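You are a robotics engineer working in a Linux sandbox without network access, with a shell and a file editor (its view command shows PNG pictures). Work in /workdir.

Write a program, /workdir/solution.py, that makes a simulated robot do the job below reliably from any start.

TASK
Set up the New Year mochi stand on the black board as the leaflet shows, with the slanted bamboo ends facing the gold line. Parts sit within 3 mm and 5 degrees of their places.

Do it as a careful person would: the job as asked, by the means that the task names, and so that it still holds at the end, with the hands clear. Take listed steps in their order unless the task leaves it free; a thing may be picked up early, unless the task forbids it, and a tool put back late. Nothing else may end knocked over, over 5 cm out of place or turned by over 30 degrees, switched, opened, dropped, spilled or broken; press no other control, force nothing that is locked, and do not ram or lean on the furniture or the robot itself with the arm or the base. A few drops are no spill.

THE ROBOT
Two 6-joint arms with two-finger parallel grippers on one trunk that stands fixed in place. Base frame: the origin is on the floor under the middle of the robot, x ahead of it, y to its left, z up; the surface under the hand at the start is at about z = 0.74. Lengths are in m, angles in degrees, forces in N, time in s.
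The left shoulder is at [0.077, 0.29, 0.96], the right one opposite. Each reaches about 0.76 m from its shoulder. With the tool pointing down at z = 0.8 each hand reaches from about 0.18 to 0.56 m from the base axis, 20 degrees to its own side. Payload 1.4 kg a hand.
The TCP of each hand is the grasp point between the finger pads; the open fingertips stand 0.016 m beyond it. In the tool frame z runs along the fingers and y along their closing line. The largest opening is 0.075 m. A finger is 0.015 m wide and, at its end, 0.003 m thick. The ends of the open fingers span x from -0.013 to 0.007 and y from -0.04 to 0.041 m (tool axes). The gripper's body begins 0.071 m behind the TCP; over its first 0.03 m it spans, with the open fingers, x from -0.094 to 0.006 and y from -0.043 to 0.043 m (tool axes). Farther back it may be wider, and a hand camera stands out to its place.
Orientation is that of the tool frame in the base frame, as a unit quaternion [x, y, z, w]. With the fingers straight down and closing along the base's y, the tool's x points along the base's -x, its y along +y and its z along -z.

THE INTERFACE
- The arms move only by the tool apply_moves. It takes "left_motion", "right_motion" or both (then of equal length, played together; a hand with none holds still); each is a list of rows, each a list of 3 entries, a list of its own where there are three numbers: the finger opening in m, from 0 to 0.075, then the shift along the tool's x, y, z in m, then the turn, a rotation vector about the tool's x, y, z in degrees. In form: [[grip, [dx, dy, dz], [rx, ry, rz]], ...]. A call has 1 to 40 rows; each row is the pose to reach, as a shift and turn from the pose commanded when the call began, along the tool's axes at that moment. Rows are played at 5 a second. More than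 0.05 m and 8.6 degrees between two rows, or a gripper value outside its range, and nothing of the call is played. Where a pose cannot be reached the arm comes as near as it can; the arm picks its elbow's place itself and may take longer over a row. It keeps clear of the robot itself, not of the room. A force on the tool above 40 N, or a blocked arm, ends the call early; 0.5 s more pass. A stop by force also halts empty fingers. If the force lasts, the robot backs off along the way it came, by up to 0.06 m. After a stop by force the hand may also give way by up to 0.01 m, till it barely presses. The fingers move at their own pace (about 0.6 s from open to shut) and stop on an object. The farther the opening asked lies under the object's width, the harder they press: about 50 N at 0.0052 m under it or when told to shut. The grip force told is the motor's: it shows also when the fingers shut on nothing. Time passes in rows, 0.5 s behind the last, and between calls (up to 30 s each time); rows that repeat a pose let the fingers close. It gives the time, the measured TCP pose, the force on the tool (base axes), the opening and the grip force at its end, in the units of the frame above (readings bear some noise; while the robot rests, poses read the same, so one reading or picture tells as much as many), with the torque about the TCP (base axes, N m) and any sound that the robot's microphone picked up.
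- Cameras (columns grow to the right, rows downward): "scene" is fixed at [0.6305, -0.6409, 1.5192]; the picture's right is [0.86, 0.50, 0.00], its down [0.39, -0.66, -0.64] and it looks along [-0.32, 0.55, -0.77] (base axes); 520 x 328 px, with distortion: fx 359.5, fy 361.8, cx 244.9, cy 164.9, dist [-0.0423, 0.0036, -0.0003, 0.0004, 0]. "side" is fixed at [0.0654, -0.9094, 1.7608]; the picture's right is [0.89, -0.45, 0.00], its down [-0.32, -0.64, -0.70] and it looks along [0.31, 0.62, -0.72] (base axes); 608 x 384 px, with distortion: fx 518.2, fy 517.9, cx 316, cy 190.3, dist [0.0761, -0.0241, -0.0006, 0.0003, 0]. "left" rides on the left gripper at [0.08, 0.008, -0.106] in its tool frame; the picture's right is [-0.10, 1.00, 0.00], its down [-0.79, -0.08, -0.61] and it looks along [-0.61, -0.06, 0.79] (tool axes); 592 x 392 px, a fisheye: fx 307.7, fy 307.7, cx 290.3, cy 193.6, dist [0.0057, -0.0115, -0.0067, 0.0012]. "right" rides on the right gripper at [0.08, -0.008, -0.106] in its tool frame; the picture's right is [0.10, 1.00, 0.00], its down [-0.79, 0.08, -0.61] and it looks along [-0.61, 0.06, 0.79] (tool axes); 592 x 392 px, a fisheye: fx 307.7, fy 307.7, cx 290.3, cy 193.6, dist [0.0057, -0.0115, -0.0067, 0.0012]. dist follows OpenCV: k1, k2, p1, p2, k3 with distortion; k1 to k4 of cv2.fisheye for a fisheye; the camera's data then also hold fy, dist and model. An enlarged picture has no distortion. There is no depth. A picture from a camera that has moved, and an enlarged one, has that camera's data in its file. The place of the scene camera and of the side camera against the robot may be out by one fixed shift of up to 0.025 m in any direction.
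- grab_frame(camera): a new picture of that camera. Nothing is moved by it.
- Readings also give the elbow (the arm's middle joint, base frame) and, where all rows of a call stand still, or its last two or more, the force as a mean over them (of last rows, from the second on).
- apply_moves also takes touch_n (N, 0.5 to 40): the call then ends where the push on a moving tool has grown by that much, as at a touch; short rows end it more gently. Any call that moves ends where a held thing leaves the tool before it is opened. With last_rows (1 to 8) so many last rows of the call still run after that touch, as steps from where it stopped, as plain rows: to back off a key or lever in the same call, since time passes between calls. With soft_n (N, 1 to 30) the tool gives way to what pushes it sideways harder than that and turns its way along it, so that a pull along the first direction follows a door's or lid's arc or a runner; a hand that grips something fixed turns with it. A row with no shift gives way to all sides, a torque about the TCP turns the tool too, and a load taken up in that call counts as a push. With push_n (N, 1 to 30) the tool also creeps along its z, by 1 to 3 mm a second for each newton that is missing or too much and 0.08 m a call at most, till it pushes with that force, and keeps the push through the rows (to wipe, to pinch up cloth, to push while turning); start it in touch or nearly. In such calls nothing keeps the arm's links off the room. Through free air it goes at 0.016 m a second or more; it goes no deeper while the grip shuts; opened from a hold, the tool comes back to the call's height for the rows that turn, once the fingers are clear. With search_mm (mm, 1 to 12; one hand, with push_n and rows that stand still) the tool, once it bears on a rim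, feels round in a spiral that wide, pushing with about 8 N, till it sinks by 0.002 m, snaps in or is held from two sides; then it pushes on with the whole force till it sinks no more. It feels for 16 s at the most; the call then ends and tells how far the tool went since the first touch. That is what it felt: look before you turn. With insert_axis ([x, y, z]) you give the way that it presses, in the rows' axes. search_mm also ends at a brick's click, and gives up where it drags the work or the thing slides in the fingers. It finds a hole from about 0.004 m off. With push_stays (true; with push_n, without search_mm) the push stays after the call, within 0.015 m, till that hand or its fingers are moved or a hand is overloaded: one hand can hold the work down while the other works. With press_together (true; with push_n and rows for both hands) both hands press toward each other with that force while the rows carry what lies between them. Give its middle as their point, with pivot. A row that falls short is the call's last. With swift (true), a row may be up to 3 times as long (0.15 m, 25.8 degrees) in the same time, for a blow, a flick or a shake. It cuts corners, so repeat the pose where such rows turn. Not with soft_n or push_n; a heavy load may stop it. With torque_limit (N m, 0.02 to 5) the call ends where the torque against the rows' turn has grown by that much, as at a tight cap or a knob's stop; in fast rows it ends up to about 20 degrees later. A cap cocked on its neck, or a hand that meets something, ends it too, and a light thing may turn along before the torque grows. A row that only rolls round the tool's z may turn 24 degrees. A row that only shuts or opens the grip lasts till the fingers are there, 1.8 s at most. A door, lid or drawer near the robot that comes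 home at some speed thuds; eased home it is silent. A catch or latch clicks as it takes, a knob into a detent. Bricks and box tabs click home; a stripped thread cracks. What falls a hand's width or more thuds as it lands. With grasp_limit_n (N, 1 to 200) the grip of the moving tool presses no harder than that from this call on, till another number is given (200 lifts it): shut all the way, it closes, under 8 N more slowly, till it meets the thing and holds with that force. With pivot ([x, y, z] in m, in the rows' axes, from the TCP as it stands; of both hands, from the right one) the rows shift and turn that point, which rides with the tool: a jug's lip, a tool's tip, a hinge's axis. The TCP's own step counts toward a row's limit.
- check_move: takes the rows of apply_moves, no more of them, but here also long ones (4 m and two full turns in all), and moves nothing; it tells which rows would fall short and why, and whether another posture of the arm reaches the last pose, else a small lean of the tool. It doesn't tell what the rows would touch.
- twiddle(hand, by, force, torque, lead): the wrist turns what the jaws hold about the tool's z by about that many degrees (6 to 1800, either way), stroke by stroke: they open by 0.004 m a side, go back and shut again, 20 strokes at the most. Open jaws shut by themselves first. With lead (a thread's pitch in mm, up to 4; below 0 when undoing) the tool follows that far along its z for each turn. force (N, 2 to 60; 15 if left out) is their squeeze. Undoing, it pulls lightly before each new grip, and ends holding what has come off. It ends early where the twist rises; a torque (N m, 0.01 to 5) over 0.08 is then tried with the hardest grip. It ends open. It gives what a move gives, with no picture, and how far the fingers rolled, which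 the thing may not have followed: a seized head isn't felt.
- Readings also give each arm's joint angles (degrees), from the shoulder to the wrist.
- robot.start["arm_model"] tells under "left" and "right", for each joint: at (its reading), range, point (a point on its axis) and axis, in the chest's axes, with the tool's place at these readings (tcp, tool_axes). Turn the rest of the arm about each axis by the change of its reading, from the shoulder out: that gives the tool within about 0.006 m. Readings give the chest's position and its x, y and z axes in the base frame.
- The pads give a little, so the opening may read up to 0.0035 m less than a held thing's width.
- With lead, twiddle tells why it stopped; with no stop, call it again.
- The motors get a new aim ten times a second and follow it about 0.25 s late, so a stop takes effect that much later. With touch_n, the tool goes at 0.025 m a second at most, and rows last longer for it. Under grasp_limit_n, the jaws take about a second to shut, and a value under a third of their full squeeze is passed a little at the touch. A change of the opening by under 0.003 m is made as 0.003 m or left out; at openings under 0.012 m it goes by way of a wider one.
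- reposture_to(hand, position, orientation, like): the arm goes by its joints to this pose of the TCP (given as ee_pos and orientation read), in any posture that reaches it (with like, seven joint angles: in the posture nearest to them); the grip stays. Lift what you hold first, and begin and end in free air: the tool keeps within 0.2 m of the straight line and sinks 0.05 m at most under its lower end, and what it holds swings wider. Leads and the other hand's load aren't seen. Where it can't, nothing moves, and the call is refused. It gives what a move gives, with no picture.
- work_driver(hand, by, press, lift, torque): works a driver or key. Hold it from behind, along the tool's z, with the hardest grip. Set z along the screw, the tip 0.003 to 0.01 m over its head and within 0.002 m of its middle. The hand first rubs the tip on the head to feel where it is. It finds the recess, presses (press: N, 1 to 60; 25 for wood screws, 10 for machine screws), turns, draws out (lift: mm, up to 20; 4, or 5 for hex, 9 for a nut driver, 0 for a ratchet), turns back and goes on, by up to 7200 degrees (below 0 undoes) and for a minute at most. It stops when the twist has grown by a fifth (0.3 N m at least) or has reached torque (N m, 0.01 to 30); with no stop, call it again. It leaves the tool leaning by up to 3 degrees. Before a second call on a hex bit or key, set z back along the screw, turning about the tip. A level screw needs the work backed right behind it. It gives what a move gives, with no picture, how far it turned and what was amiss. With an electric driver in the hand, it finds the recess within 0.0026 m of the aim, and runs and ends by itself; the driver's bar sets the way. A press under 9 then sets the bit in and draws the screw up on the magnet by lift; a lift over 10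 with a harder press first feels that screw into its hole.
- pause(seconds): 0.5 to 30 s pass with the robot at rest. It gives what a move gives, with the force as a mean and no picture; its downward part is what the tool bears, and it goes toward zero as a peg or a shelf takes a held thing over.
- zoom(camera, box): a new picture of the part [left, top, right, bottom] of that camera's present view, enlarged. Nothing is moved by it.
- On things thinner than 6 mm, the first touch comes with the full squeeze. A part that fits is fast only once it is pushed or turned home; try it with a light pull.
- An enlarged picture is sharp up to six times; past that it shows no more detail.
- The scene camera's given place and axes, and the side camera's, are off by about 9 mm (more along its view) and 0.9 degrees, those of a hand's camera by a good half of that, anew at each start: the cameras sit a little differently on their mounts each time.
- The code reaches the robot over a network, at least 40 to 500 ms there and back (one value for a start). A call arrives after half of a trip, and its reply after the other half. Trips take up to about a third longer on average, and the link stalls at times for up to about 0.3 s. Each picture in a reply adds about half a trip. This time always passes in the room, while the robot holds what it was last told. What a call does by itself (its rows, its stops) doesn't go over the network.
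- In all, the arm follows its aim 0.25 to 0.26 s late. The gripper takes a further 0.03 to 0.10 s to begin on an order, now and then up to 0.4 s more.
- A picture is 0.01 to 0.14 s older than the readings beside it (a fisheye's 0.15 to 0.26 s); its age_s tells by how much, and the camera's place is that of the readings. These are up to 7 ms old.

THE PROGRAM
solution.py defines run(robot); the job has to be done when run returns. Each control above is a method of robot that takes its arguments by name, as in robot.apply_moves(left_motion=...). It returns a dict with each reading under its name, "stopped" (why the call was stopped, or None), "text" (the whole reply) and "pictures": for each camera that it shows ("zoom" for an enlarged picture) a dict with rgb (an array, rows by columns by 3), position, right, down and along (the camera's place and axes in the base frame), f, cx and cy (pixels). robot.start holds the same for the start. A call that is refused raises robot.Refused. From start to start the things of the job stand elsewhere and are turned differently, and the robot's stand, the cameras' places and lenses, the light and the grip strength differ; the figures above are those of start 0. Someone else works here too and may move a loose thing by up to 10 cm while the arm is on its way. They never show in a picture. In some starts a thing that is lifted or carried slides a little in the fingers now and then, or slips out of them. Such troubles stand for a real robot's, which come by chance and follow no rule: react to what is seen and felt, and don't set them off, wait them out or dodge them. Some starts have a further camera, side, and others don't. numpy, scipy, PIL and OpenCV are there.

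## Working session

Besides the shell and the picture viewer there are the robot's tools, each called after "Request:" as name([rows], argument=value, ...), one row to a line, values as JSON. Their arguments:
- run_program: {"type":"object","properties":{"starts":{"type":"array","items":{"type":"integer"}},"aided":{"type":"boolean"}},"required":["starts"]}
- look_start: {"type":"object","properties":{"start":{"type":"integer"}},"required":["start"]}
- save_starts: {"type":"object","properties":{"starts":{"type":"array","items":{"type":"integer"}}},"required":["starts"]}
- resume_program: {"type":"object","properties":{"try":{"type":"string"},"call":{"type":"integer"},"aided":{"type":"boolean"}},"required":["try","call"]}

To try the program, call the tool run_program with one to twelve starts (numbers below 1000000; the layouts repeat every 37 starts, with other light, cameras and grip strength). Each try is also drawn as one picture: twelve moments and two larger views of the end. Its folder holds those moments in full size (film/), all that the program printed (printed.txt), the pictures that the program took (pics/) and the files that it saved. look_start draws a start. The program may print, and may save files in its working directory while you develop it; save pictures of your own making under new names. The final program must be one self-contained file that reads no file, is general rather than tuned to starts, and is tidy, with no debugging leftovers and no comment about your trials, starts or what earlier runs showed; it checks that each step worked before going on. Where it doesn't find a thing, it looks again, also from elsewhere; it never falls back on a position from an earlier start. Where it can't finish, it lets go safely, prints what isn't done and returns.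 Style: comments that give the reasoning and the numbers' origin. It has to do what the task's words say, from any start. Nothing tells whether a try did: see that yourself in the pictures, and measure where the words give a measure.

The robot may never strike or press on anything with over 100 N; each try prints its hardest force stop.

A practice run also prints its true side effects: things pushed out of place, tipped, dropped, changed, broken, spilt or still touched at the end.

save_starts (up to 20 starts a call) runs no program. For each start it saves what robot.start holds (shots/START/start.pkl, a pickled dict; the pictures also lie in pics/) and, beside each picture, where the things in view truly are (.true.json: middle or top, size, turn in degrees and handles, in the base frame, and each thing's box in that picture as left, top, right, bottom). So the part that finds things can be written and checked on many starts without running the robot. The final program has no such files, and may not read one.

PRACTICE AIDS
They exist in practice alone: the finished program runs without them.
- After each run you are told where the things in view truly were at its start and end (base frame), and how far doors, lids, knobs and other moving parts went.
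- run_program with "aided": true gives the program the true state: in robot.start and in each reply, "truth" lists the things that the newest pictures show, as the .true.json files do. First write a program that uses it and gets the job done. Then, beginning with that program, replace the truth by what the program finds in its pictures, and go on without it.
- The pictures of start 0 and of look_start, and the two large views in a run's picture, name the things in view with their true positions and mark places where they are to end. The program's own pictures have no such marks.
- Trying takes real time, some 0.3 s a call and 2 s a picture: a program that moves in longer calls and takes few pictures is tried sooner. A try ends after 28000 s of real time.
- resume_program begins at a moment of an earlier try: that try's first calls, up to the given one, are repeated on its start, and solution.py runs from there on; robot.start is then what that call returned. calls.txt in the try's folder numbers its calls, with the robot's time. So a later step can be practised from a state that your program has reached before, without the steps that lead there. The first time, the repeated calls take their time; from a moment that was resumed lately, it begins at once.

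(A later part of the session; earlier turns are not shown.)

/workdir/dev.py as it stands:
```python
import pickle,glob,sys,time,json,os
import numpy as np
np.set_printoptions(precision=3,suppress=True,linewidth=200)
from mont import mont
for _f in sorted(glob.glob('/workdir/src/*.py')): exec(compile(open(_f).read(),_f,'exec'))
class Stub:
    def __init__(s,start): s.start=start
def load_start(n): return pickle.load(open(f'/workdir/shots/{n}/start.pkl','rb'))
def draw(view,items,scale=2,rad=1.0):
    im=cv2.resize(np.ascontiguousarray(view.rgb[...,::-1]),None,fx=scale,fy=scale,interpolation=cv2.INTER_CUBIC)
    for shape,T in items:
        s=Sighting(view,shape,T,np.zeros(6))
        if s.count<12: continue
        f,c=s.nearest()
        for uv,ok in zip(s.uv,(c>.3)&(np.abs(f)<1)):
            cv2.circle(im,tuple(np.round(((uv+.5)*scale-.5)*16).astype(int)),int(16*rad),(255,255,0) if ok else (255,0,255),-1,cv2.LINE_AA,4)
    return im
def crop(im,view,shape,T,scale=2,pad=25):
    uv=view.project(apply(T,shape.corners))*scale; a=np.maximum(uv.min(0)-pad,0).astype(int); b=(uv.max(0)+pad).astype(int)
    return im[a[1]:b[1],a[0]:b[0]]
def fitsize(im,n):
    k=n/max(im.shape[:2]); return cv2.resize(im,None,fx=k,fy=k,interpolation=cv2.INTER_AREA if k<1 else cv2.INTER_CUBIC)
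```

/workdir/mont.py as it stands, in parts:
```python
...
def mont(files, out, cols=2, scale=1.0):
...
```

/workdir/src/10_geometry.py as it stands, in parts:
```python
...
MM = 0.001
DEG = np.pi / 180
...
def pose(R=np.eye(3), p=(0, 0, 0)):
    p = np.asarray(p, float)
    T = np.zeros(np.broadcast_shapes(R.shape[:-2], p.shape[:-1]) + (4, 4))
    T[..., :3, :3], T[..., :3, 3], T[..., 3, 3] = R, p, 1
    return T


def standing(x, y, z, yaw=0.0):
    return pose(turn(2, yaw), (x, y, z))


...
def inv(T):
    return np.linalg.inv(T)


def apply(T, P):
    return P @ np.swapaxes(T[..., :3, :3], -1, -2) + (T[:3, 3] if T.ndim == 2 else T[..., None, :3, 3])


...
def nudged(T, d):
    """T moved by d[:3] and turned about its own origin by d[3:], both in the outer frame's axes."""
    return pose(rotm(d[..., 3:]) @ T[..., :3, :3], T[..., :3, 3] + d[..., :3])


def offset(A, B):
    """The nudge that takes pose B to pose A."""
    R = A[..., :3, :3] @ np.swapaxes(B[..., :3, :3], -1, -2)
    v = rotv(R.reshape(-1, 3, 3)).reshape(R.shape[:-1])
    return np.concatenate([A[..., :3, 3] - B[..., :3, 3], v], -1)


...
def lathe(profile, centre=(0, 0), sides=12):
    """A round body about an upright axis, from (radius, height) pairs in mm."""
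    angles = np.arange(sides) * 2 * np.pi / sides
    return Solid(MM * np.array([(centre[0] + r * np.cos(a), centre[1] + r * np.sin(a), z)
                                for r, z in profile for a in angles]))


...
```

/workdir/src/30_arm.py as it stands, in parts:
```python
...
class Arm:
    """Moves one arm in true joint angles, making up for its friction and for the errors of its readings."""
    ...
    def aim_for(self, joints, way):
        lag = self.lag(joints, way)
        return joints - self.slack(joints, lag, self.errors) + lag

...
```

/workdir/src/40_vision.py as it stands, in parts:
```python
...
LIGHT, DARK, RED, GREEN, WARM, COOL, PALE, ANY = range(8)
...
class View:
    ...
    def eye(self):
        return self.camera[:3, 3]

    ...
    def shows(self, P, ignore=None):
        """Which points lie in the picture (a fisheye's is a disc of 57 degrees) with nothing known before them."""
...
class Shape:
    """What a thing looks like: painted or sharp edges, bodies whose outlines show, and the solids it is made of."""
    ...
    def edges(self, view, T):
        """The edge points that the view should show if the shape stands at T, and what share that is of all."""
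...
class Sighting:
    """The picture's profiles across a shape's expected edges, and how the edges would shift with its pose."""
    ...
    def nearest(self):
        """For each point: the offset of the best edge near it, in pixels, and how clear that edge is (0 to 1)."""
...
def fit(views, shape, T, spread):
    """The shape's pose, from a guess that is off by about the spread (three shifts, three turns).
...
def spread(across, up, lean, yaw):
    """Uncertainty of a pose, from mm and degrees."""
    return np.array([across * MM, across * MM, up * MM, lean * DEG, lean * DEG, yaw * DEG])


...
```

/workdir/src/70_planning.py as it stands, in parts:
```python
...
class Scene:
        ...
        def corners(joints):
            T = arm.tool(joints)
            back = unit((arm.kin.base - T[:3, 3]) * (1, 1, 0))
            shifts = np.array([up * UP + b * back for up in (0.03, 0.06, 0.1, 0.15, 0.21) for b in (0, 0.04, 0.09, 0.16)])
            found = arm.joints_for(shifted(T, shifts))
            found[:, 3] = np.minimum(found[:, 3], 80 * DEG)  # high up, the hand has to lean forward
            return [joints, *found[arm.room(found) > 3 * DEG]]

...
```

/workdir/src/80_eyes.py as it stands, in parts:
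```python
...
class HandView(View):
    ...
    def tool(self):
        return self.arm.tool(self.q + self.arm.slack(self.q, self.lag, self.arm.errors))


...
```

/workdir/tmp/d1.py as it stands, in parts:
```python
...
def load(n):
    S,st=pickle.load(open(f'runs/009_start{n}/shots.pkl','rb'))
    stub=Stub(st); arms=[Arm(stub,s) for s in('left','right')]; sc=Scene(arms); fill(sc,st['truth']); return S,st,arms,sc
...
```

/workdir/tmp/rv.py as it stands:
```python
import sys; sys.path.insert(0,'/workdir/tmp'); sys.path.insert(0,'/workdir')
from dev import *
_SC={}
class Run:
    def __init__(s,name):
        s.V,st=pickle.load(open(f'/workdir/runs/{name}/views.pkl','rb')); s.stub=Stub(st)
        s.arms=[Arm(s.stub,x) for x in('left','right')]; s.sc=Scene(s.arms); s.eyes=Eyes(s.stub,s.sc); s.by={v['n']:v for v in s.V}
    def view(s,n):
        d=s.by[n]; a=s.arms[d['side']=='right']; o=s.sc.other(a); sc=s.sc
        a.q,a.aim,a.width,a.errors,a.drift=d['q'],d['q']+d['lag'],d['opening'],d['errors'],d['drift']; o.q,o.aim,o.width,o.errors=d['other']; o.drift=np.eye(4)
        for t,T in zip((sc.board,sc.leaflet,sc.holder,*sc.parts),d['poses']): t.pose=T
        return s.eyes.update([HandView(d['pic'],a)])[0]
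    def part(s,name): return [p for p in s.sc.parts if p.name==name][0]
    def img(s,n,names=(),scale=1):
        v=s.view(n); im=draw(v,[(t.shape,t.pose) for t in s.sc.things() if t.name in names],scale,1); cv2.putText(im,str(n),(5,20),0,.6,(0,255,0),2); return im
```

```bash
cd /workdir; f(){ grep -v '^  File\|^    \|^Trace\|^  find\|^$' runs/012_start$1/log.txt; }; echo == 0; f 0 | sed -n '/PLAN large/,$p'; echo == 16; f 16 | sed -n '/PLAN large/,$p'; echo == 9; f 9 | sed -n '/PLAN large/,$p' | grep -v "board True"
```

```text
== 0
PLAN large mochi @73 t143 right cost 1.6 19/37 > 19/40 goal [0.0, 0.0, 52.0] 
  measure large mochi @76 t148 q0.91 n137 [-2.1 0.8 3.7 | -0.3 0.1 0.0] est-truth -0.1 0.3 z2.5 yaw 0.0 lean 0.4/0
  approach @77 t153 [1.8 -0.1 1.6 | 0.0 -0.2 -0.2]
  measure large mochi @79 t153 q0.96 n138 [-0.4 -0.3 0.3 | -0.1 0.0 0.0] est-truth -0.4 0.0 z2.8 yaw 0.0 lean 0.5/0
  nudge [0.2 -0.5 -1.1 | -0.2 0.2 -0.4]
  grip @81 t156 51.5 -> 51.6 mm 9.0 N
   !! stopped 82 stopped in row 1 (right hand): the held thing left the tool; the commanded pose is now the measured one
TROUBLE @82 t157 the right arm stopped: stopped in row 1 (right hand): the held thing left the tool; the commanded pose is now the measured one
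<run_path>.Trouble: the right arm stopped: stopped in row 1 (right hand): the held thing left the tool; the commanded pose is now the measured one
END @82 t157 cpu 28
== 16
PLAN large mochi @64 t116 right cost 2.1 40/24 > 40/64 goal [0.0, 0.0, 52.0] 
  measure large mochi @68 t129 q0.96 n121 [-2.6 -0.1 4.2 | -0.9 0.5 -0.0] est-truth 0.5 -0.9 z3.3 yaw 0.0 lean 1.0/0
  approach @69 t133 [-0.3 -6.5 -1.7 | -0.2 0.2 -0.5]
  measure large mochi @71 t133 q0.88 n99 [-0.2 -0.2 -0.3 | -1.0 0.8 -0.0] est-truth 0.5 -0.9 z3.0 yaw 0.0 lean 2.3/0
  nudge [0.1 1.4 -0.8 | 0.8 -0.5 -0.4]
   !! stopped 73 stopped in row 3 (right hand): the held thing left the tool; the commanded pose is now the measured one
  grip @73 t137 51.5 -> 51.8 mm 0.4 N
  board True q0.99 n236 seen [0.4 -0.1 0.4 | 0.0 -0.0 -0.0] drift [-0.1 0.0 -0.0 | -0.0 0.0 0.0]
  measure large mochi @78 t145 q0.37 n86 NONE
TROUBLE @78 t145 the large mochi isn't in the hand
<run_path>.Trouble: the large mochi isn't in the hand
END @78 t145 cpu 27
== 9
PLAN large mochi @74 t127 right cost 1.8 29/59 > 29/62 goal [-0.0, 0.0, 52.0] 
  measure large mochi @78 t142 q0.93 n138 [-1.5 2.0 2.7 | -0.3 0.2 0.0] est-truth -0.4 0.6 z1.2 yaw 0.0 lean 0.4/0
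  approach @79 t146 [-0.5 -0.2 -0.3 | -0.2 0.0 0.1]
  measure large mochi @81 t146 q0.94 n126 [0.0 -0.2 -0.0 | -0.8 0.4 0.0] est-truth -0.3 0.5 z1.2 yaw 0.0 lean 1.3/0
   !! stopped 82 stopped in row 3 (right hand): the held thing left the tool; the commanded pose is now the measured one
  grip @82 t149 51.5 -> 51.5 mm 1.9 N
  measure large mochi @87 t156 q0.97 n95 [1.9 0.4 -0.9 | 0.3 -0.7 0.0] est-truth 0.9 0.0 z1.9 yaw 0.0 lean 0.2/1
  approach @88 t159 [-1.4 0.4 -0.6 | 0.2 0.7 0.2]
  nudge [-0.5 0.8 -0.4 | -0.2 0.3 1.6]
  measure large mochi @92 t162 q0.95 n92 [0.0 0.1 0.0 | 0.1 0.4 0.0] est-truth 0.9 -0.1 z1.2 yaw 0.0 lean 0.5/0
  SEATED True [0.9 1.0 1.2 | 0.4 0.2 0.0]
  grip @93 t164 71.0 -> 71.4 mm 0.1 N
  measure large mochi @96 t166 q0.94 n138 [-1.0 1.1 2.3 | -0.1 0.7 0.0] est-truth -0.9 0.1 z2.3 yaw 0.0 lean 0.7/0
PLAN small mochi @96 t166 right cost 1.2 20/51 > 19/46 goal [0.0, 0.0, 75.0] 
  measure small mochi @99 t172 q0.93 n106 [-1.2 -1.3 2.6 | 0.2 0.1 0.0] est-truth 0.5 -0.3 z1.2 yaw 0.0 lean 0.2/0
  approach @100 t176 [0.8 -0.3 1.1 | 0.2 -0.0 0.2]
  measure small mochi @102 t176 q0.88 n107 [-0.4 0.5 0.2 | 0.6 -0.0 -0.0] est-truth 0.1 0.2 z1.5 yaw 0.0 lean 0.7/0
   !! stopped 103 stopped in row 3 (right hand): the held thing left the tool; the commanded pose is now the measured one
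  grip @103 t178 37.5 -> 36.5 mm 3.4 N
  measure small mochi @108 t186 q0.98 n67 [0.7 1.7 -1.4 | 0.9 -0.8 -0.0] est-truth 0.5 2.1 z0.4 yaw 0.0 lean 0.6/0
  approach @109 t189 [-1.6 -0.1 -2.4 | -0.3 0.3 -0.1]
  nudge [-0.7 -0.6 -2.3 | -0.5 0.1 0.7]
  measure small mochi @113 t192 q0.96 n35 [0.3 0.2 -0.2 | -0.1 -0.2 -0.0] est-truth 1.7 1.2 z0.5 yaw 0.0 lean 0.3/1
  SEATED True [0.7 1.2 0.5 | 0.2 -0.2 0.3]
  grip @114 t194 57.0 -> 56.6 mm 0.1 N
  measure small mochi @117 t196 q0.85 n106 [-1.0 -0.9 1.5 | 1.4 -0.2 -0.0] est-truth -0.0 -1.1 z1.5 yaw 0.0 lean 1.4/0
PLAN orange @117 t196 right cost 0.9 20/51 > 19/43 goal [0.0, 0.0, 94.0] 
  measure orange @120 t201 q0.94 n146 [-0.2 0.2 0.7 | 0.1 -0.2 -1.1] est-truth -0.6 -0.6 z-0.1 yaw 0.7 lean 0.4/0
  approach @121 t206 [0.9 -0.3 -0.8 | 0.2 -0.0 -0.0]
  measure orange @123 t206 q0.85 n139 [0.1 -0.1 -0.3 | -0.3 0.3 1.1] est-truth -0.5 -0.6 z-0.4 yaw 1.7 lean 0.0/0
  grip @124 t208 24.5 -> 28.2 mm 6.3 N
  measure orange @128 t215 q0.68 n72 [1.2 0.7 -1.2 | 0.1 2.1 -1.2] est-truth 1.3 0.5 z-1.2 yaw 0.3 lean 2.5/1
  approach @129 t218 [0.6 -1.1 -1.3 | -0.1 0.5 -0.1]
  nudge [0.1 -0.4 -1.0 | 0.1 0.2 -1.3]
  measure orange @133 t222 q0.80 n61 [-1.2 0.3 0.6 | 1.0 1.1 -0.2] est-truth 0.5 0.5 z-0.3 yaw -0.3 lean 1.8/2
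  SEATED False [-1.8 0.7 -1.3 | 1.1 1.4 -0.3]
  measure orange @136 t224 q0.76 n73 [-0.3 -0.4 0.5 | -0.2 -1.1 -1.6] est-truth -0.1 0.4 z-0.1 yaw -1.4 lean 0.9/3
  approach @137 t227 [-0.5 0.6 -2.2 | -0.0 0.2 0.1]
  measure orange @140 t229 q0.83 n66 [-0.1 0.1 -0.2 | 0.2 0.9 -0.0] est-truth -0.1 1.0 z-0.2 yaw -1.9 lean 0.9/2
  SEATED True [-0.3 0.0 -0.2 | 0.1 0.9 0.1]
  grip @141 t230 44.0 -> 44.2 mm 0.2 N
  measure orange @144 t232 q0.78 n137 [0.4 -0.2 -0.9 | -0.2 0.1 1.6] est-truth 0.4 0.8 z-0.9 yaw -0.4 lean 0.2/0
PLAN fan @144 t232 right cost 0.6 39/28 > 40/34 goal [66.0, 0.0, -15.0] 
  measure fan @147 t237 q0.80 n303 [-0.9 0.7 1.5 | -0.2 -0.4 1.3] est-truth 0.4 0.5 z-0.2 yaw 1.1 lean 0.8/1
  approach @148 t242 [0.7 0.1 -0.1 | -0.3 -0.1 0.2]
  measure fan @150 t242 q0.85 n289 [-0.1 0.3 0.1 | -0.1 -0.3 -1.3] est-truth -0.1 1.1 z-0.1 yaw -0.2 lean 1.1/1
  grip @151 t244 0.0 -> 2.2 mm 29.4 N
  board False q0.96 n49 seen [-0.1 1.0 -0.3 | 0.1 -0.1 -0.0] drift [0.0 0.0 0.0 | 0.0 0.0 0.0]
  measure fan @155 t250 q1.00 n118 [-1.6 0.5 -0.2 | 0.0 0.2 1.6] est-truth -0.6 1.7 z0.2 yaw 0.4 lean 0.7/1
  board False q0.96 n51 seen [0.5 0.7 0.1 | 0.2 -0.2 -0.2] drift [0.0 0.0 0.0 | 0.0 0.0 0.0]
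  measure fan @158 t252 q1.00 n118 [-0.0 0.6 -0.1 | 0.0 0.0 -0.1] est-truth -0.0 1.3 z0.3 yaw -0.0 lean 0.3/0
  approach @159 t255 [-1.0 -0.7 -1.7 | -0.1 0.1 -0.1]
  nudge [-1.9 -1.1 -2.4 | -0.2 0.4 -0.2]
  nudge [-2.4 -1.4 -4.8 | -0.2 0.6 -0.2]
  nudge [-2.0 -0.9 -5.3 | -0.1 0.7 -0.5]
  measure fan @165 t262 q1.00 n98 [-0.2 0.1 -0.1 | 0.1 0.1 0.2] est-truth 0.3 2.3 z-0.6 yaw 0.3 lean 0.2/0
  SEATED True [0.0 1.3 -2.6 | 0.0 0.2 0.3]
  grip @166 t263 17.0 -> 17.3 mm 0.0 N
  board False q0.97 n45 seen [-0.8 -0.6 -0.9 | -0.1 0.1 0.0] drift [0.2 -0.5 -0.3 | -0.2 0.2 0.3]
  measure fan @169 t266 q0.76 n310 [0.2 -1.0 -1.0 | 1.4 0.6 1.0] est-truth 0.9 -2.9 z1.0 yaw 1.0 lean 1.5/0
PLAN posy @169 t266 left cost 0.6 30/29 > 29/63 goal [0.0, 98.0, -8.0] 
  measure posy @173 t279 q0.82 n502 [1.9 1.1 1.9 | 0.3 -0.0 -0.8] est-truth 2.2 1.2 z1.9 yaw -0.3 lean 0.3/0
  approach @174 t286 [4.5 -2.1 1.9 | -0.7 -1.0 -0.8]
  measure posy @176 t286 q0.72 n395 [-0.7 -1.0 -1.0 | -0.4 0.2 -0.8] est-truth 1.7 0.6 z0.9 yaw -1.1 lean 0.2/0
  nudge [3.8 -1.4 2.7 | -0.3 -0.7 0.5]
  nudge [0.4 0.3 0.4 | 0.2 0.1 0.5]
  grip @179 t291 0.0 -> 34.6 mm 26.4 N
  measure posy @183 t296 q0.67 n285 [0.4 -1.0 0.3 | -1.0 -0.3 0.3] est-truth 0.3 1.3 z0.9 yaw -0.5 lean 1.7/1
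  approach @184 t300 [-2.4 -2.7 2.8 | -0.6 -0.1 -0.9]
  nudge [0.6 -0.0 0.2 | 0.4 -0.6 -0.6]
  measure posy @188 t304 q0.67 n279 [0.0 0.1 -0.1 | 0.3 -0.1 0.3] est-truth 0.5 1.1 z0.9 yaw 0.1 lean 0.5/1
  SEATED True [-0.3 -0.6 1.9 | 0.4 -0.3 0.1]
  grip @189 t306 50.0 -> 49.6 mm 0.0 N
  measure posy @192 t310 q0.87 n493 [-0.1 -1.0 1.4 | 0.2 0.1 -0.0] est-truth 0.0 -0.2 z0.4 yaw -0.0 lean 0.3/0
PLAN posy @192 t310 right cost 0.6 20/47 > 19/32 goal [-0.0, -98.0, -8.0] 
  measure posy @196 t322 q0.69 n496 [-0.1 2.0 -1.6 | 0.8 -0.2 0.5] est-truth -1.0 1.1 z-1.6 yaw -0.4 lean 0.5/0
  approach @197 t329 [-0.3 0.5 0.3 | 0.4 -0.1 -0.2]
  measure posy @199 t329 q0.79 n495 [-0.8 -1.4 2.5 | -0.0 0.4 0.4] est-truth -1.5 -0.3 z0.8 yaw 0.0 lean 0.3/0
  grip @200 t332 0.0 -> 34.6 mm 27.5 N
  measure posy @204 t340 q0.85 n442 [0.1 0.3 -0.0 | 0.0 0.5 0.4] est-truth 0.8 -0.1 z1.3 yaw 0.4 lean 1.1/1
  approach @205 t343 [0.2 -0.6 0.3 | 0.0 0.1 -0.2]
  measure posy @208 t346 q0.81 n435 [0.0 -0.1 0.0 | -0.1 -0.0 -0.1] est-truth 0.7 -0.3 z0.5 yaw -0.1 lean 0.1/0
  SEATED True [-0.3 0.6 1.5 | -0.1 -0.0 -0.1]
  grip @209 t348 50.0 -> 49.6 mm 0.1 N
  measure posy @212 t352 q0.78 n548 [0.3 0.4 0.7 | -0.1 0.1 0.0] est-truth 1.3 -0.5 z-0.3 yaw 0.0 lean 0.1/0
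END @213 t356 cpu 40
```

View /workdir/runs/012_start9/film.png

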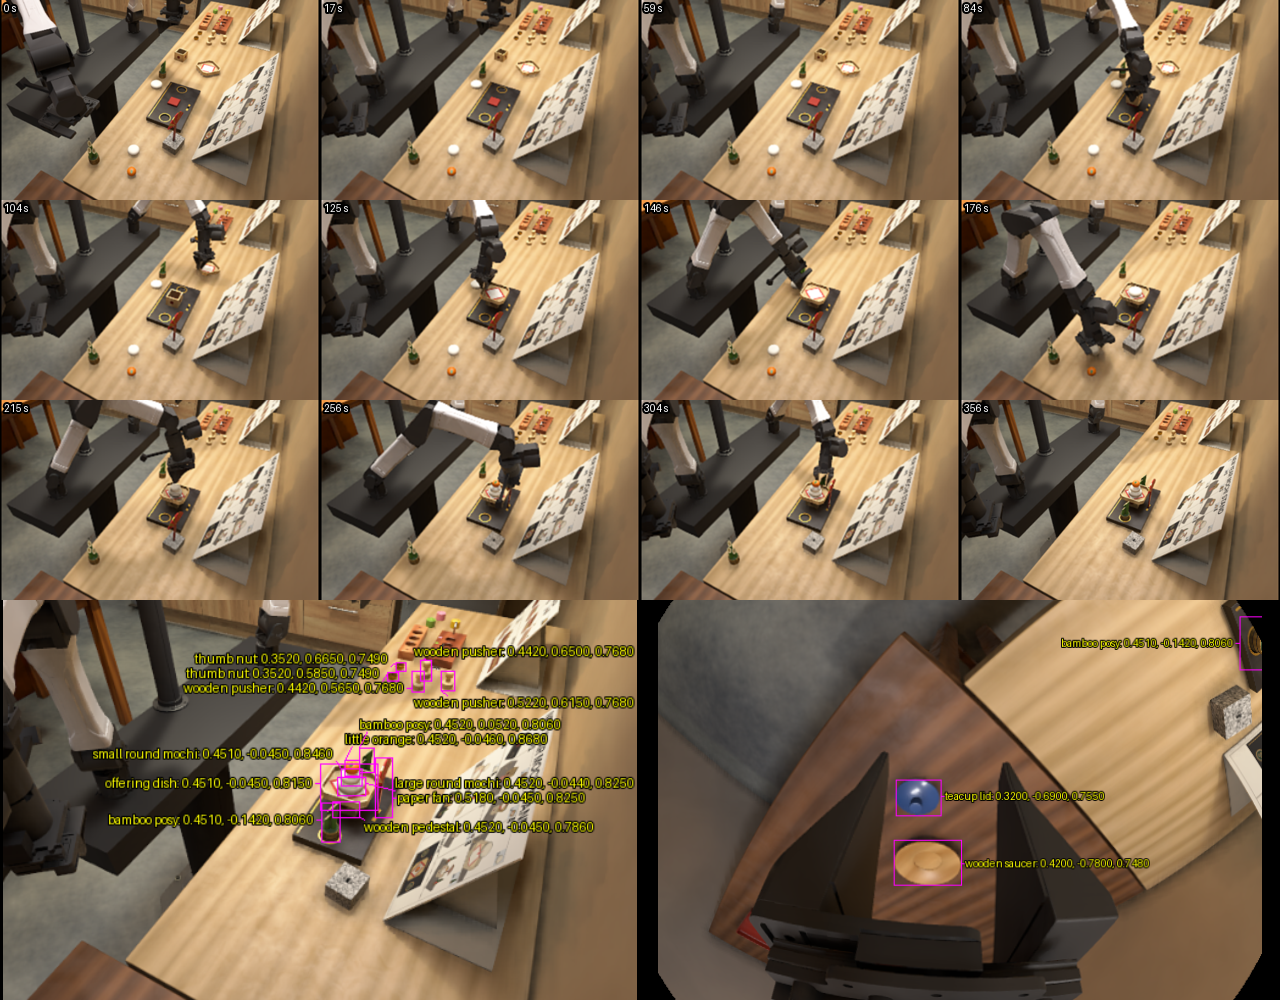

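```bash
cd /workdir; f(){ grep -v '^  File\|^    \|^Trace\|^$' runs/012_start$1/log.txt; }; f 19 | sed -n '/PLAN small/,/PLAN posy/p' | cut -c1-150
```

```text
PLAN small mochi @112 t228 left cost 1.1 20/47 > 19/46 goal [-0.0, 0.0, 75.0] 
  measure small mochi @115 t236 q0.95 n109 [-1.9 0.6 2.0 | 0.1 -0.1 0.0] est-truth -1.3 -0.7 z1.1 yaw 0.0 lean 0.1/0
  approach @116 t242 [-1.3 -2.0 0.1 | -0.0 0.0 -0.0]
  measure small mochi @118 t242 q0.97 n99 [1.0 0.8 -0.3 | 0.7 0.5 0.0] est-truth -0.2 0.0 z0.8 yaw 0.0 lean 0.8/0
  nudge [0.2 -1.6 0.9 | -0.5 -1.0 0.2]
   !! stopped 120 stopped in row 3 (left hand): the held thing left the tool; the commanded pose is now the measured one
  grip @120 t248 37.5 -> 36.4 mm 4.1 N
  board True q0.79 n172 seen [-0.0 0.0 -0.0 | -0.1 -0.0 -0.0] drift [0.1 0.1 0.2 | 0.1 0.0 0.3]
  measure small mochi @125 t256 q0.85 n55 [1.4 -0.8 -0.2 | -0.6 -1.0 -0.0] est-truth 1.4 -1.9 z0.9 yaw 0.0 lean 0.7/1
  approach @126 t260 [0.1 1.3 2.5 | -0.1 -0.3 0.1]
  nudge [-0.3 -0.2 -0.8 | -0.1 -0.2 -0.1]
  board True q0.97 n158 seen [0.1 -0.1 0.3 | 0.1 0.1 0.1] drift [-0.1 0.2 -0.1 | 0.0 -0.1 0.2]
  measure small mochi @130 t264 q0.87 n31 [0.2 -0.1 -0.1 | -0.1 -0.2 0.0] est-truth 1.9 -1.6 z0.6 yaw 0.0 lean 0.3/1
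  SEATED True [-1.1 -0.6 -1.4 | -0.2 -0.1 -0.2]
  grip @131 t267 57.0 -> 57.4 mm 0.0 N
  board True q1.00 n136 seen [0.2 0.5 -0.5 | -0.0 -0.0 0.1] drift [-0.3 -0.2 0.4 | 0.0 -0.0 0.0]
  measure small mochi @134 t270 q0.92 n105 [-2.3 0.5 1.0 | 0.6 0.0 0.0] est-truth 0.7 -0.6 z1.0 yaw 0.0 lean 0.6/0
PLAN orange @134 t270 left cost 1.3 0/49 > 0/17 goal [-0.0, 0.0, 94.0] 
  measure orange @137 t276 q0.99 n155 [1.6 -1.0 0.4 | -0.0 -0.1 1.8] est-truth 1.3 -0.5 z-0.2 yaw -0.6 lean 0.3/0
  approach @138 t282 [-0.5 -1.2 -1.9 | -0.2 0.0 -0.6]
  measure orange @140 t282 q0.95 n160 [-0.3 0.1 -0.2 | 0.1 -0.0 0.3] est-truth 1.0 -0.5 z-0.4 yaw -0.4 lean 0.3/0
  grip @141 t286 24.5 -> 28.8 mm 2.5 N
  board True q0.75 n339 seen [0.0 -0.1 -0.0 | 0.0 0.0 0.0] drift [0.9 0.6 0.2 | -0.1 -0.1 -0.1]
  measure orange @145 t297 q0.95 n105 [-0.1 0.5 -0.8 | 0.5 0.5 -0.2] est-truth -0.1 1.1 z-0.7 yaw -0.4 lean 1.4/2
  approach @146 t302 [1.8 0.3 -1.6 | 0.2 -0.1 0.2]
  nudge [0.1 -0.2 -0.1 | -0.2 0.0 -1.6]
  board True q0.77 n343 seen [0.0 -0.0 -0.0 | 0.0 0.0 0.0] drift [0.6 0.8 0.3 | -0.0 -0.1 -0.1]
  measure orange @150 t306 q0.84 n99 [-0.2 -0.0 0.3 | 0.2 0.1 -0.1] est-truth -0.3 1.2 z-1.0 yaw -0.1 lean 0.2/1
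  SEATED True [-1.3 0.3 -1.0 | 0.2 0.1 -0.1]
  grip @151 t310 44.0 -> 44.0 mm 0.0 N
  board True q0.75 n357 seen [0.0 -0.0 -0.1 | 0.0 0.0 0.0] drift [0.5 0.7 1.2 | -0.1 -0.1 -0.2]
  measure orange @154 t312 q0.86 n155 [-0.9 -0.4 -1.0 | -0.3 -0.2 0.3] est-truth 0.1 0.7 z-1.0 yaw 0.3 lean 0.3/0
PLAN fan @154 t312 left cost 1.0 65/26 > 65/24 goal [66.0, 0.0, -15.0] 
  measure fan @157 t321 q0.76 n273 [-0.9 -1.2 1.8 | 0.3 -0.3 0.5] est-truth 0.4 -0.7 z0.5 yaw 0.2 lean 1.1/1
  approach @158 t328 [1.1 2.9 -3.9 | 0.4 0.5 0.0]
  measure fan @160 t328 q0.78 n292 [-0.2 -0.3 -0.3 | 0.1 0.1 0.1] est-truth 0.4 -1.1 z0.2 yaw 0.3 lean 1.0/1
  nudge [2.4 -2.1 3.9 | -1.5 -0.4 -0.4]
  nudge [-0.6 -0.5 0.7 | -0.8 -0.2 -1.1]
  grip @163 t335 0.0 -> 2.4 mm 25.5 N
  board False q0.99 n31 seen [0.2 0.0 -0.0 | 0.0 -0.1 -0.0] drift [0.0 0.0 0.0 | 0.0 0.0 0.0]
  measure fan @167 t343 q0.97 n116 [-0.0 -0.3 -0.2 | -0.1 -0.2 -3.0] est-truth 0.2 -0.3 z-0.5 yaw -1.7 lean 0.2/0
  approach @168 t347 [0.7 -0.5 -0.8 | -0.1 0.4 -0.1]
  board True q0.99 n123 seen [0.5 -0.2 0.1 | 0.1 -0.1 -0.2] drift [-0.5 0.2 -0.1 | -0.1 0.1 0.2]
  measure fan @171 t351 q1.00 n98 [-0.2 -0.0 -0.1 | 0.0 0.1 -0.1] est-truth 0.1 -0.3 z-0.6 yaw -2.0 lean 0.2/0
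  SEATED True [-0.2 -0.2 -2.6 | 0.1 0.2 -0.0]
  grip @172 t354 17.0 -> 17.4 mm 0.1 N
  board False q0.00 n0 seen [0.0 0.0 0.0 | 0.0 0.0 0.0] drift [-0.5 0.2 -0.1 | -0.1 0.1 0.2]
  measure fan @175 t358 q0.76 n294 [-0.2 0.3 -0.8 | -0.6 2.5 2.1] est-truth 0.3 1.2 z1.2 yaw 1.1 lean 2.6/2
PLAN posy @175 t358 right cost 1.7 20/44 > 19/65 goal [-170.0, -2.0, -22.0] 
```

```bash
cd /workdir; cat > tmp/m1.py <<'E'
from rv import *
M=[]
for f in sys.argv[1:]:
    for m in pickle.load(open(f+'/moves.pkl','rb')): m['run']=f[5:]; M.append(m)
st=load_start(0); A={s:Arm(Stub(st),s) for s in('left','right')}
if __name__=='__main__':
  for m in M:
    if m['by']=='approach' and m['load']:
        a=A[m['side']]; a.errors=m['errors']; g=m['path'][-1]; sur=m['aim0']-a.aim_for(m['at0'],m['way0'])
        d=offset(a.tool(m['at1']),a.tool(g))[:3]/MM
        print(m['run'],m['n'],len(m['path']),'move',((g-m['at0'])/DEG).round(1),'same',(m['way0']*m['way1']).astype(int),'sur',(sur*m['way1']/DEG).round(1),'over',((m['at1']-g)*m['way1']/DEG).round(2),d.round(1))
E
python3 tmp/m1.py runs/012_start9 runs/012_start19 | cut -c5-
```

```text
start9 38 11 move [ 0.   1.1  2.3 -2.8 -0.1  0.2] same [ 1 -1 -1  1 -1 -1] sur [ 0.3 -0.4  0.4 -0.   0.   0. ] over [ 0.25  0.28  0.39  0.13 -0.14  0.09] [ 0.2  3.5 -4.2]
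start9 63 11 move [ 0.1  0.9  2.4 -3.4 -0.   0.3] same [-1  1 -1 -1  1 -1] sur [-0.1  0.3 -0.8  0.3 -0.   0.1] over [-0.04  0.24  0.35  0.09  0.36  0.32] [-0.7  2.4 -3.6]
start9 87 9 move [ 0.3  1.6  0.6 -2.1 -0.1  0.2] same [-1  1  1  1 -1  1] sur [ 0.2 -0.4 -0.1  0.3 -0.2  0.1] over [-0.07  0.14 -0.24 -0.52  0.6   0.01] [-1.4  0.4 -0.6]
start9 108 9 move [-0.3  1.4  0.6 -1.5  0.1 -1.6] same [-1  1 -1  1  1 -1] sur [ 0.5 -0.1 -0.5  0.  -0.1  1.6] over [-0.15  0.21  0.15 -0.04  0.17 -0.19] [-1.6 -0.1 -2.4]
start9 128 9 move [ 0.3 -1.3  5.8 -6.8  1.  -0.8] same [ 1 -1 -1  1  1 -1] sur [-0.2  0.1 -0.2  0.4  0.  -0.4] over [-0.24 -0.47 -0.55 -0.56 -0.27  0.01] [ 0.6 -1.1 -1.3]
start9 136 9 move [-0.3  1.2  1.2 -2.3 -1.4 -1.3] same [-1 -1 -1 -1 -1  1] sur [ 0.1 -0.3 -0.3 -0.2 -0.1 -0. ] over [-0.06  0.24  0.07  0.15  0.14  0.05] [-0.5  0.6 -2.1]
start9 158 10 move [ 0.   0.   3.5 -3.3  0.2 -0.1] same [ 1 -1  1  1  1 -1] sur [-0.  -0.1 -0.  -0.1 -0.4 -0.1] over [ 0.01 -0.17  0.63  0.35  0.1  -0.12] [-1.  -0.7 -1.7]
start9 183 12 move [ 0.1  3.1 -0.6 -0.7  0.4 -0.6] same [ 1  1  1  1  1 -1] sur [-0.1  0.7  0.6 -0.9 -0.4 -0.2] over [ 0.22 -0.56 -0.36 -0.03 -0.67  0.48] [-2.4 -2.7  2.8]
start9 204 9 move [ 0.1  0.9  1.9 -4.  -0.1  0.6] same [1 1 1 1 1 1] sur [-0.  -0.3 -0.2  0.1  0.2  0. ] over [-0.1   0.01 -0.06 -0.13  0.05  0.12] [ 0.2 -0.6  0.3]
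start19 32 10 move [ 0.   1.5  1.1 -3.2  0.  -0.2] same [ 1  1 -1 -1  1 -1] sur [ 0.1  0.1 -0.5 -0.   0.1  0.2] over [ 0.07  0.11 -0.04  0.12  0.16 -0.23] [ 0.4 -0.4 -0.7]
start19 52 10 move [ 0.   0.9  2.4 -3.5  0.3 -0.7] same [ 1 -1  1  1  1 -1] sur [-0.1 -0.6  0.5  0.2  0.2  0.1] over [ 0.1   0.42  0.   -0.12  0.19 -0.24] [-1.2  0.4 -3.3]
start19 73 9 move [-0.1  1.1  1.6 -3.1  0.9  1.1] same [ 1  1 -1  1 -1 -1] sur [ 0.3 -0.5  0.1  0.7  1.   0.9] over [ 0.1   0.07 -0.2  -0.08 -0.06 -0.14] [0.9 0.3 0.4]
start19 81 9 move [-0.2  0.9  2.4 -5.2 -0.2 -0.2] same [-1 -1 -1 -1 -1 -1] sur [-0.1 -0.6  0.   0.8 -0.1  0.2] over [-0.11  0.33 -0.34 -0.63  0.51  0.05] [-2.  -1.5 -1.7]
start19 91 10 move [-0.   1.4  2.3 -4.7  0.1 -0.2] same [-1 -1 -1 -1  1 -1] sur [ 0.  -0.2 -0.2  0.1  0.1  0.1] over [-0.17  0.14 -0.01 -0.42  0.03 -0.23] [-2.2 -0.3 -1.6]
start19 101 9 move [-0.7  1.1  2.5 -5.3 -1.6  0.2] same [-1 -1 -1 -1 -1 -1] sur [-0.2 -0.3 -0.3  0.3 -0.5  0. ] over [-0.2   0.4  -0.19 -0.56  0.11  0.16] [-2.4 -0.8 -2.8]
start19 125 10 move [ 0.2  0.9  1.9 -2.1 -0.  -0.1] same [-1  1  1  1  1  1] sur [ 0.2 -0.8  0.8  0.4 -0.  -0.2] over [-0.16 -0.54  0.31  0.08 -0.01  0.02] [0.1 1.3 2.5]
start19 145 10 move [ 0.1 -0.6  4.3 -5.  -0.5  0.5] same [ 1 -1 -1 -1 -1  1] sur [ 0.   0.2 -0.2  0.3  0.2  0.1] over [-0.03 -0.37 -0.31  0.12 -0.24  0.13] [ 1.8  0.3 -1.7]
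start19 167 9 move [  0.3  -2.8   8.4 -12.    0.3   7.1] same [ 1 -1  1  1  1  1] sur [ 0.2  0.2 -0.4 -0.5 -0.3 -0.1] over [ 0.02 -0.54 -0.72 -0.58 -0.17 -0.06] [ 0.7 -0.5 -0.8]
start19 196 9 move [ 0.6  1.3  1.  -3.   0.2  0.1] same [ 1 -1  1  1 -1  1] sur [ 0.9 -2.   0.2  0.2 -0.5  0.4] over [-0.27  0.64 -0.7  -2.01 -0.13 -0.13] [-1.5 -5.9 -3. ]
start19 206 6 move [-0.2  0.6  0.6 -2.2 -0.7  0.6] same [-1 -1 -1 -1 -1  1] sur [-0.8 -1.4 -0.1 -0.6  0.8  0.4] over [ 0.85  0.59 -0.29 -0.54  0.52 -0.07] [ 3.3 -4.5 -3.2]
start19 219 9 move [ 0.   1.4  1.  -3.  -0.8  0. ] same [ 1 -1 -1 -1  1  1] sur [ 0.7 -1.6 -0.5 -0.6  0.8  0.2] over [ 0.11  0.22 -0.08 -1.16 -0.04 -0.02] [-3.3 -3.9 -2.1]
start19 236 9 move [-0.   1.7  0.5 -3.2 -0.8  0. ] same [ 1 -1 -1 -1 -1  1] sur [ 0.7 -1.8 -0.2 -0.1  0.9  0.6] over [ 0.12  0.18  0.1  -0.48 -0.25  0.2 ] [-2.1 -2.7 -2.2]
start19 261 8 move [ 0.2  1.7  0.3 -2.  -0.4 -0.7] same [ 1  1 -1  1  1 -1] sur [ 0.1 -0.6 -0.1 -0.5  0.3  0.1] over [-0.04 -0.24  0.27  0.35 -0.2   0.01] [0.4 0.7 0.3]
start19 281 8 move [ 0.   1.7 -0.2 -1.3  0.4  1.3] same [-1  1 -1  1 -1 -1] sur [-0.1 -0.4  0.4  0.   0.3 -0.1] over [-0.07 -0.24 -0.15  0.51 -0.44 -0.3 ] [ 0.8 -1.6  1.1]
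```

```bash
cd /workdir; cat >> tmp/rv.py <<'E'
TN={'pedestal':('wooden pedestal',0),'dish':('offering dish',0),'large mochi':('large round mochi',0),'small mochi':('small round mochi',0),'orange':('little orange',90),'fan':('paper fan',90),'posy':('bamboo posy',90)}
def truth(R,n,part):
    """true pose (upright) of the part in the scene frame of view n"""
    B=[t for v in R.V for t in v['truth'] or [] if t['name']=='lacquer board'][0]; B=standing(B['centre'][0]-.006,B['centre'][1],.762)
    G=R.sc.board.pose@inv(B); c=[t for t in R.by[n]['truth'] if t['name']==TN[part.name][0]]
    if not c: return None
    t=min(c,key=lambda t:np.linalg.norm(apply(G,np.array(t['centre']))-part.pose[:3,3]))
    return G@standing(*t['centre'][:2],t['centre'][2]-t['size'][2]/2 if t.get('tilt',0) else t['foot_top_z'][0],(t['yaw']+TN[part.name][1])*DEG)
E
python3 - <<'E'
import sys; sys.path.insert(0,'tmp')
from rv import *
ims=[]
for run,L in(('012_start19',[(125,'small mochi'),(130,'small mochi'),(134,'small mochi')]),('012_start9',[(108,'small mochi'),(113,'small mochi'),(96,'large mochi')])):
    R=Run(run)
    for n,name in L:
        v=R.view(n); p=R.part(name); T=truth(R,n,p); print([t for t in R.by[n]['truth'] if t['name']==TN[name][0]])
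        im=draw(v,[(p.shape,T)],1,1.3); ims.append(im)
mont(ims,'tmp/s.png',3)
E
```

```text
[{'name': 'small round mochi', 'centre': [0.454, 0.107, 0.866], 'size': [0.044, 0.042, 0.019], 'yaw': -173.0, 'tilt': 1, 'foot_top_z': [0.856, 0.876]}]
[{'name': 'small round mochi', 'centre': [0.449, 0.106, 0.845], 'size': [0.044, 0.042, 0.019], 'yaw': -174.0, 'tilt': 1, 'foot_top_z': [0.835, 0.855]}]
[{'name': 'small round mochi', 'centre': [0.449, 0.106, 0.846], 'size': [0.044, 0.042, 0.019], 'yaw': -174.0, 'tilt': 0, 'foot_top_z': [0.837, 0.856]}]
[{'name': 'small round mochi', 'centre': [0.448, -0.044, 0.864], 'size': [0.044, 0.042, 0.019], 'yaw': 141.0, 'tilt': 0, 'foot_top_z': [0.854, 0.873]}]
[{'name': 'small round mochi', 'centre': [0.451, -0.045, 0.847], 'size': [0.044, 0.042, 0.019], 'yaw': 142.0, 'tilt': 1, 'foot_top_z': [0.837, 0.857]}]
[{'name': 'large round mochi', 'centre': [0.452, -0.044, 0.825], 'size': [0.058, 0.055, 0.023], 'yaw': 42.0, 'tilt': 0, 'foot_top_z': [0.814, 0.837]}]
```

View /workdir/tmp/s.png

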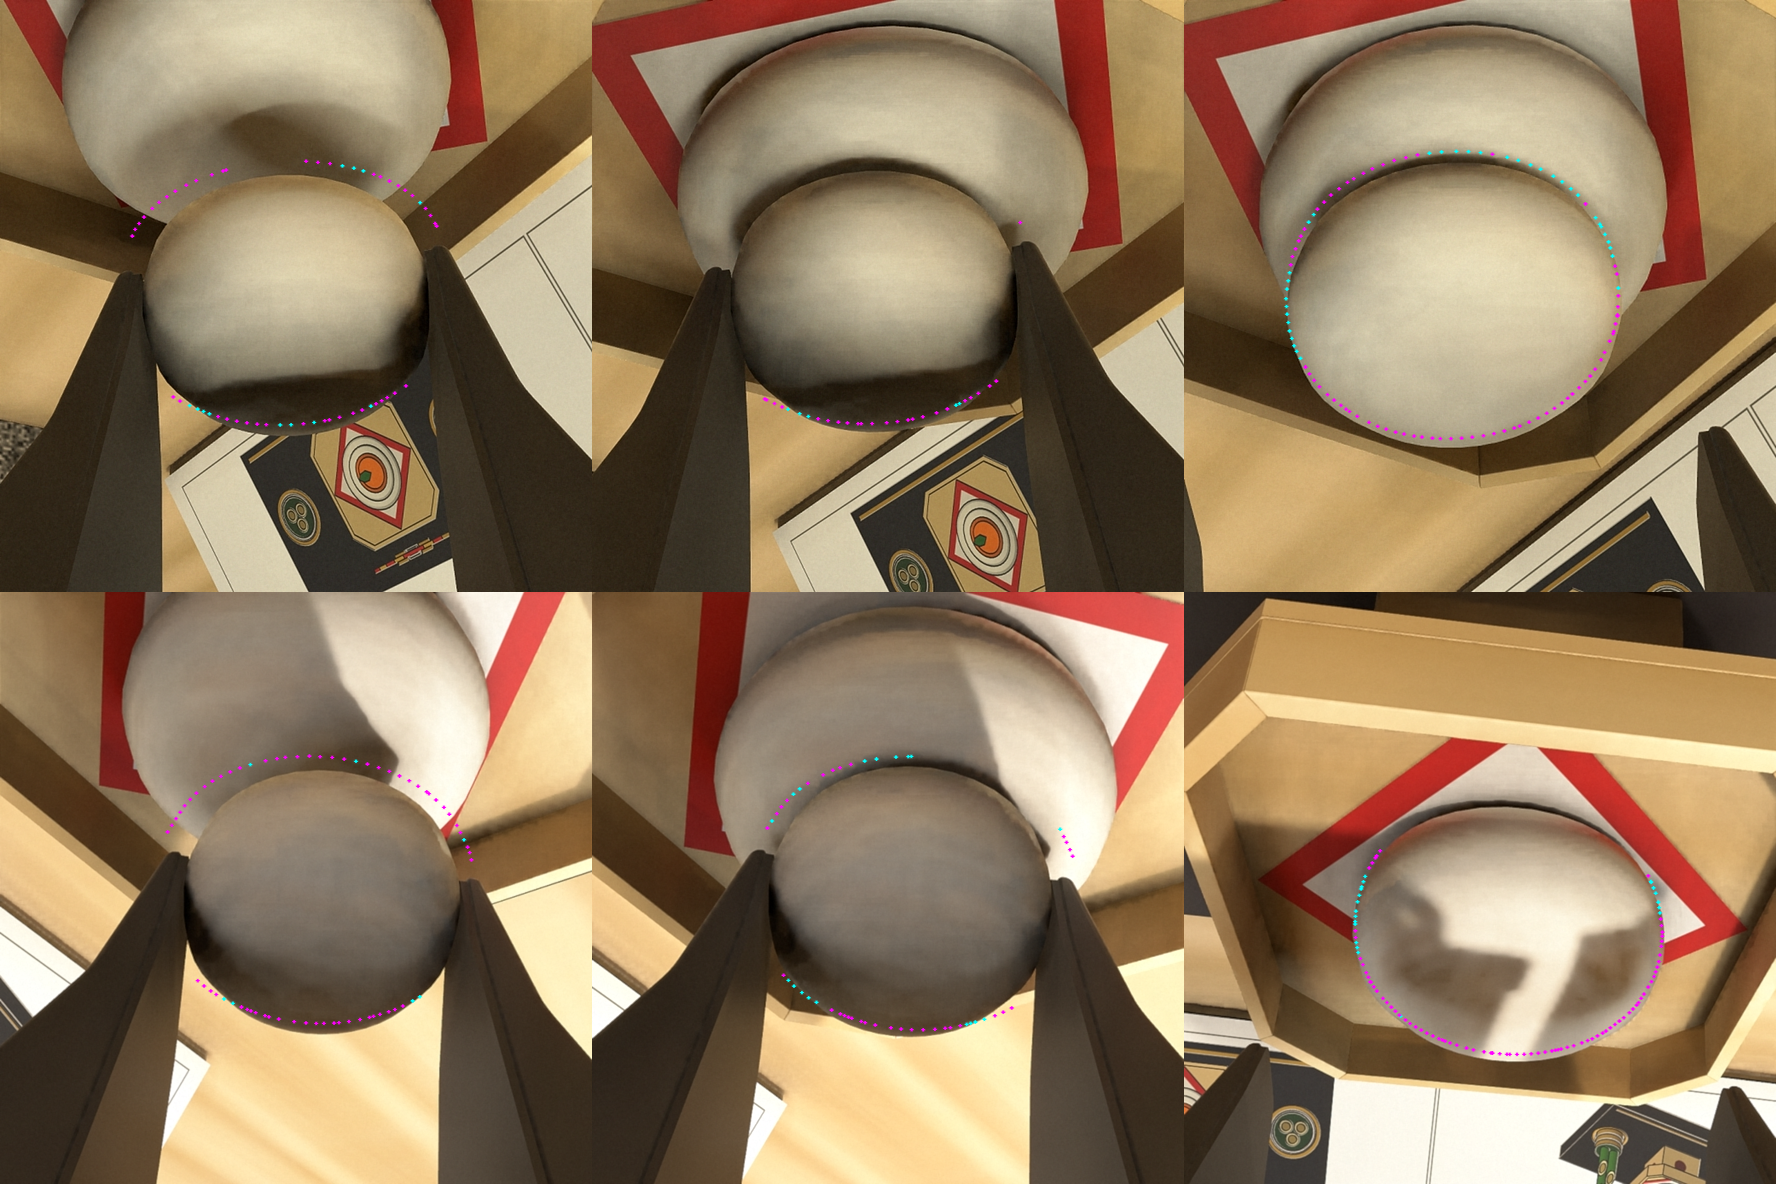

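```bash
cd /workdir; cat > tmp/t1.py <<'E'
from rv import *
from scipy.optimize import least_squares
def prof(x,R,H):
    r,e,b,t,zb,zt=x; arc=np.linspace(0,np.pi/2,7)
    p=[(b+(1-b)*np.cos(a),e-(e-zb)*np.sin(a)) for a in arc[::2]]+[(t+(1-t)*np.cos(a),e+(zt-e)*np.sin(a)) for a in arc[1:]]
    return np.array(p)*(R*r,H)
def shape(x,R,H):
    body=lathe(prof(x,R,H),sides=40); return Shape([body],outlines=[(body,PALE)],step=1.5)
obs=[]
for run in ('012_start9','012_start19','012_start0','012_start16'):
    R=Run(run)
    for d in R.V:
        if d['pic'].get('model')=='fisheye' or not d['truth']: continue
        v=R.view(d['n'])
        for name,RH in(('large mochi',(29,23)),('small mochi',(22,19))):
            p=R.part(name)
            if p.pose is None: continue
            T=truth(R,d['n'],p)
            if T is None or (d['hold'] is not None and np.linalg.norm((d['tool']@d['hold']-T)[:3,3])<.008): continue
            if v.shows(apply(T,p.box),p.shape).mean()<.7 or np.linalg.norm(T[:3,3]-v.eye)>.25: continue
            import copy; v2=copy.copy(v); v2.screens=[s[:3]+(.3*MM,) for s in v.screens if s[0] is not p.shape]
            obs.append((run,d['n'],name,RH,v2,T,T[2,3]>.76))
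x=np.array([1,.46,.8,.45,0.02,1.03]); D=np.zeros((len(obs),6))
for it in range(7):
    rows=[];rhs=[]
    for k,(run,n,name,RH,v,T,onb) in enumerate(obs):
        S=shape(x,*RH); f=fit([v],S,nudged(T,D[k]),spread(1,1,.1,.1)); 
        if f.quality<.6: continue
        s=Sighting(v,S,f.pose,np.zeros(6)); off,cl=s.nearest(); w=cl/(1+off**2)
        # support function derivative
        E,_=S.edges(v,f.pose); P=apply(inv(f.pose),E[:,:3]); g=s.J[:,:3]@f.pose[:3,:3]
        base=(S.corners@g.T).max(0); G=[]
        for j in range(6):
            y=x.copy(); y[j]+=1e-3; G.append(((shape(y,*RH).corners@g.T).max(0)-base)/1e-3)
        A=np.zeros((s.count,6+3*len(obs))); A[:,:6]=np.array(G).T; A[:,6+3*k:9+3*k]=s.J[:,:3]
        D[k]=offset(f.pose,T); rows.append(A*w[:,None]*.5); rhs.append((off+s.J[:,:3]@D[k,:3])*w*.5)
    A=np.vstack(rows); b=np.concatenate(rhs); pr=np.zeros((3*len(obs),A.shape[1])); pr[:,6:]=np.diag(np.repeat([1/(.5*MM if o[-1] else 1.2*MM) for o in obs],3))
    px=np.zeros((6,A.shape[1])); px[:,:6]=np.eye(6)/.03
    sol=np.linalg.lstsq(np.vstack([A,pr,px]),np.r_[b,np.zeros(len(pr)+6)],rcond=None)[0]; x=x+sol[:6]; print(x,len(rows))
ims=[]
for k,(run,n,name,RH,v,T,onb) in enumerate(obs):
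    S=shape(x,*RH); f=fit([v],S,T,spread(2,2,.1,.1)); print(run,n,name,onb,'%.2f'%f.quality,f.count,offset(f.pose,T)[:3]/MM)
    if k%3==0: ims.append(fitsize(crop(draw(v,[(S,f.pose)],1,1.3),v,S,f.pose,1),440))
mont(ims[:8],'tmp/s.png',4)
E
python3 tmp/t1.py
```

```text
[1.004 0.455 0.824 0.466 0.032 1.031] 18
[1.004 0.454 0.851 0.48  0.046 1.027] 18
[1.003 0.454 0.87  0.491 0.058 1.024] 18
[1.002 0.453 0.879 0.5   0.065 1.022] 18
[1.002 0.452 0.884 0.508 0.07  1.02 ] 18
[1.002 0.45  0.888 0.515 0.074 1.019] 18
[1.002 0.449 0.889 0.522 0.076 1.017] 18
012_start9 78 large mochi False 0.92 138 [-0.175  0.951 -0.659]
012_start9 99 small mochi False 0.94 105 [ 0.28  -0.112  0.282]
012_start9 102 small mochi False 0.89 106 [-0.249  0.371  0.583]
012_start9 117 small mochi True 0.82 105 [ 0.128 -0.889  0.383]
012_start9 155 small mochi True 0.84 37 [-0.335  0.439 -0.148]
012_start9 158 small mochi True 0.94 34 [ 0.47  -0.142  0.172]
012_start9 165 small mochi True 0.94 37 [ 0.39  -0.224  0.004]
012_start9 169 small mochi True 0.91 35 [ 0.731 -0.503 -0.534]
012_start19 64 large mochi False 0.91 137 [ 1.08  -0.11   0.224]
012_start19 115 small mochi False 0.94 107 [-1.573 -0.358  0.233]
012_start19 118 small mochi False 0.98 105 [-0.324  0.176 -0.301]
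012_start19 134 small mochi True 0.85 107 [ 0.393 -0.1    0.172]
012_start19 167 small mochi True 0.87 31 [ 0.895 -0.397  0.008]
012_start19 171 small mochi True 1.00 49 [ 0.541  0.077 -0.159]
012_start19 175 small mochi True 0.86 36 [ 0.237 -0.729 -0.476]
012_start0 76 large mochi False 0.91 137 [0.258 0.795 0.286]
012_start16 68 large mochi False 0.97 131 [ 0.899 -0.396  1.571]
012_start16 71 large mochi False 0.89 106 [ 0.848 -0.401  1.533]
```

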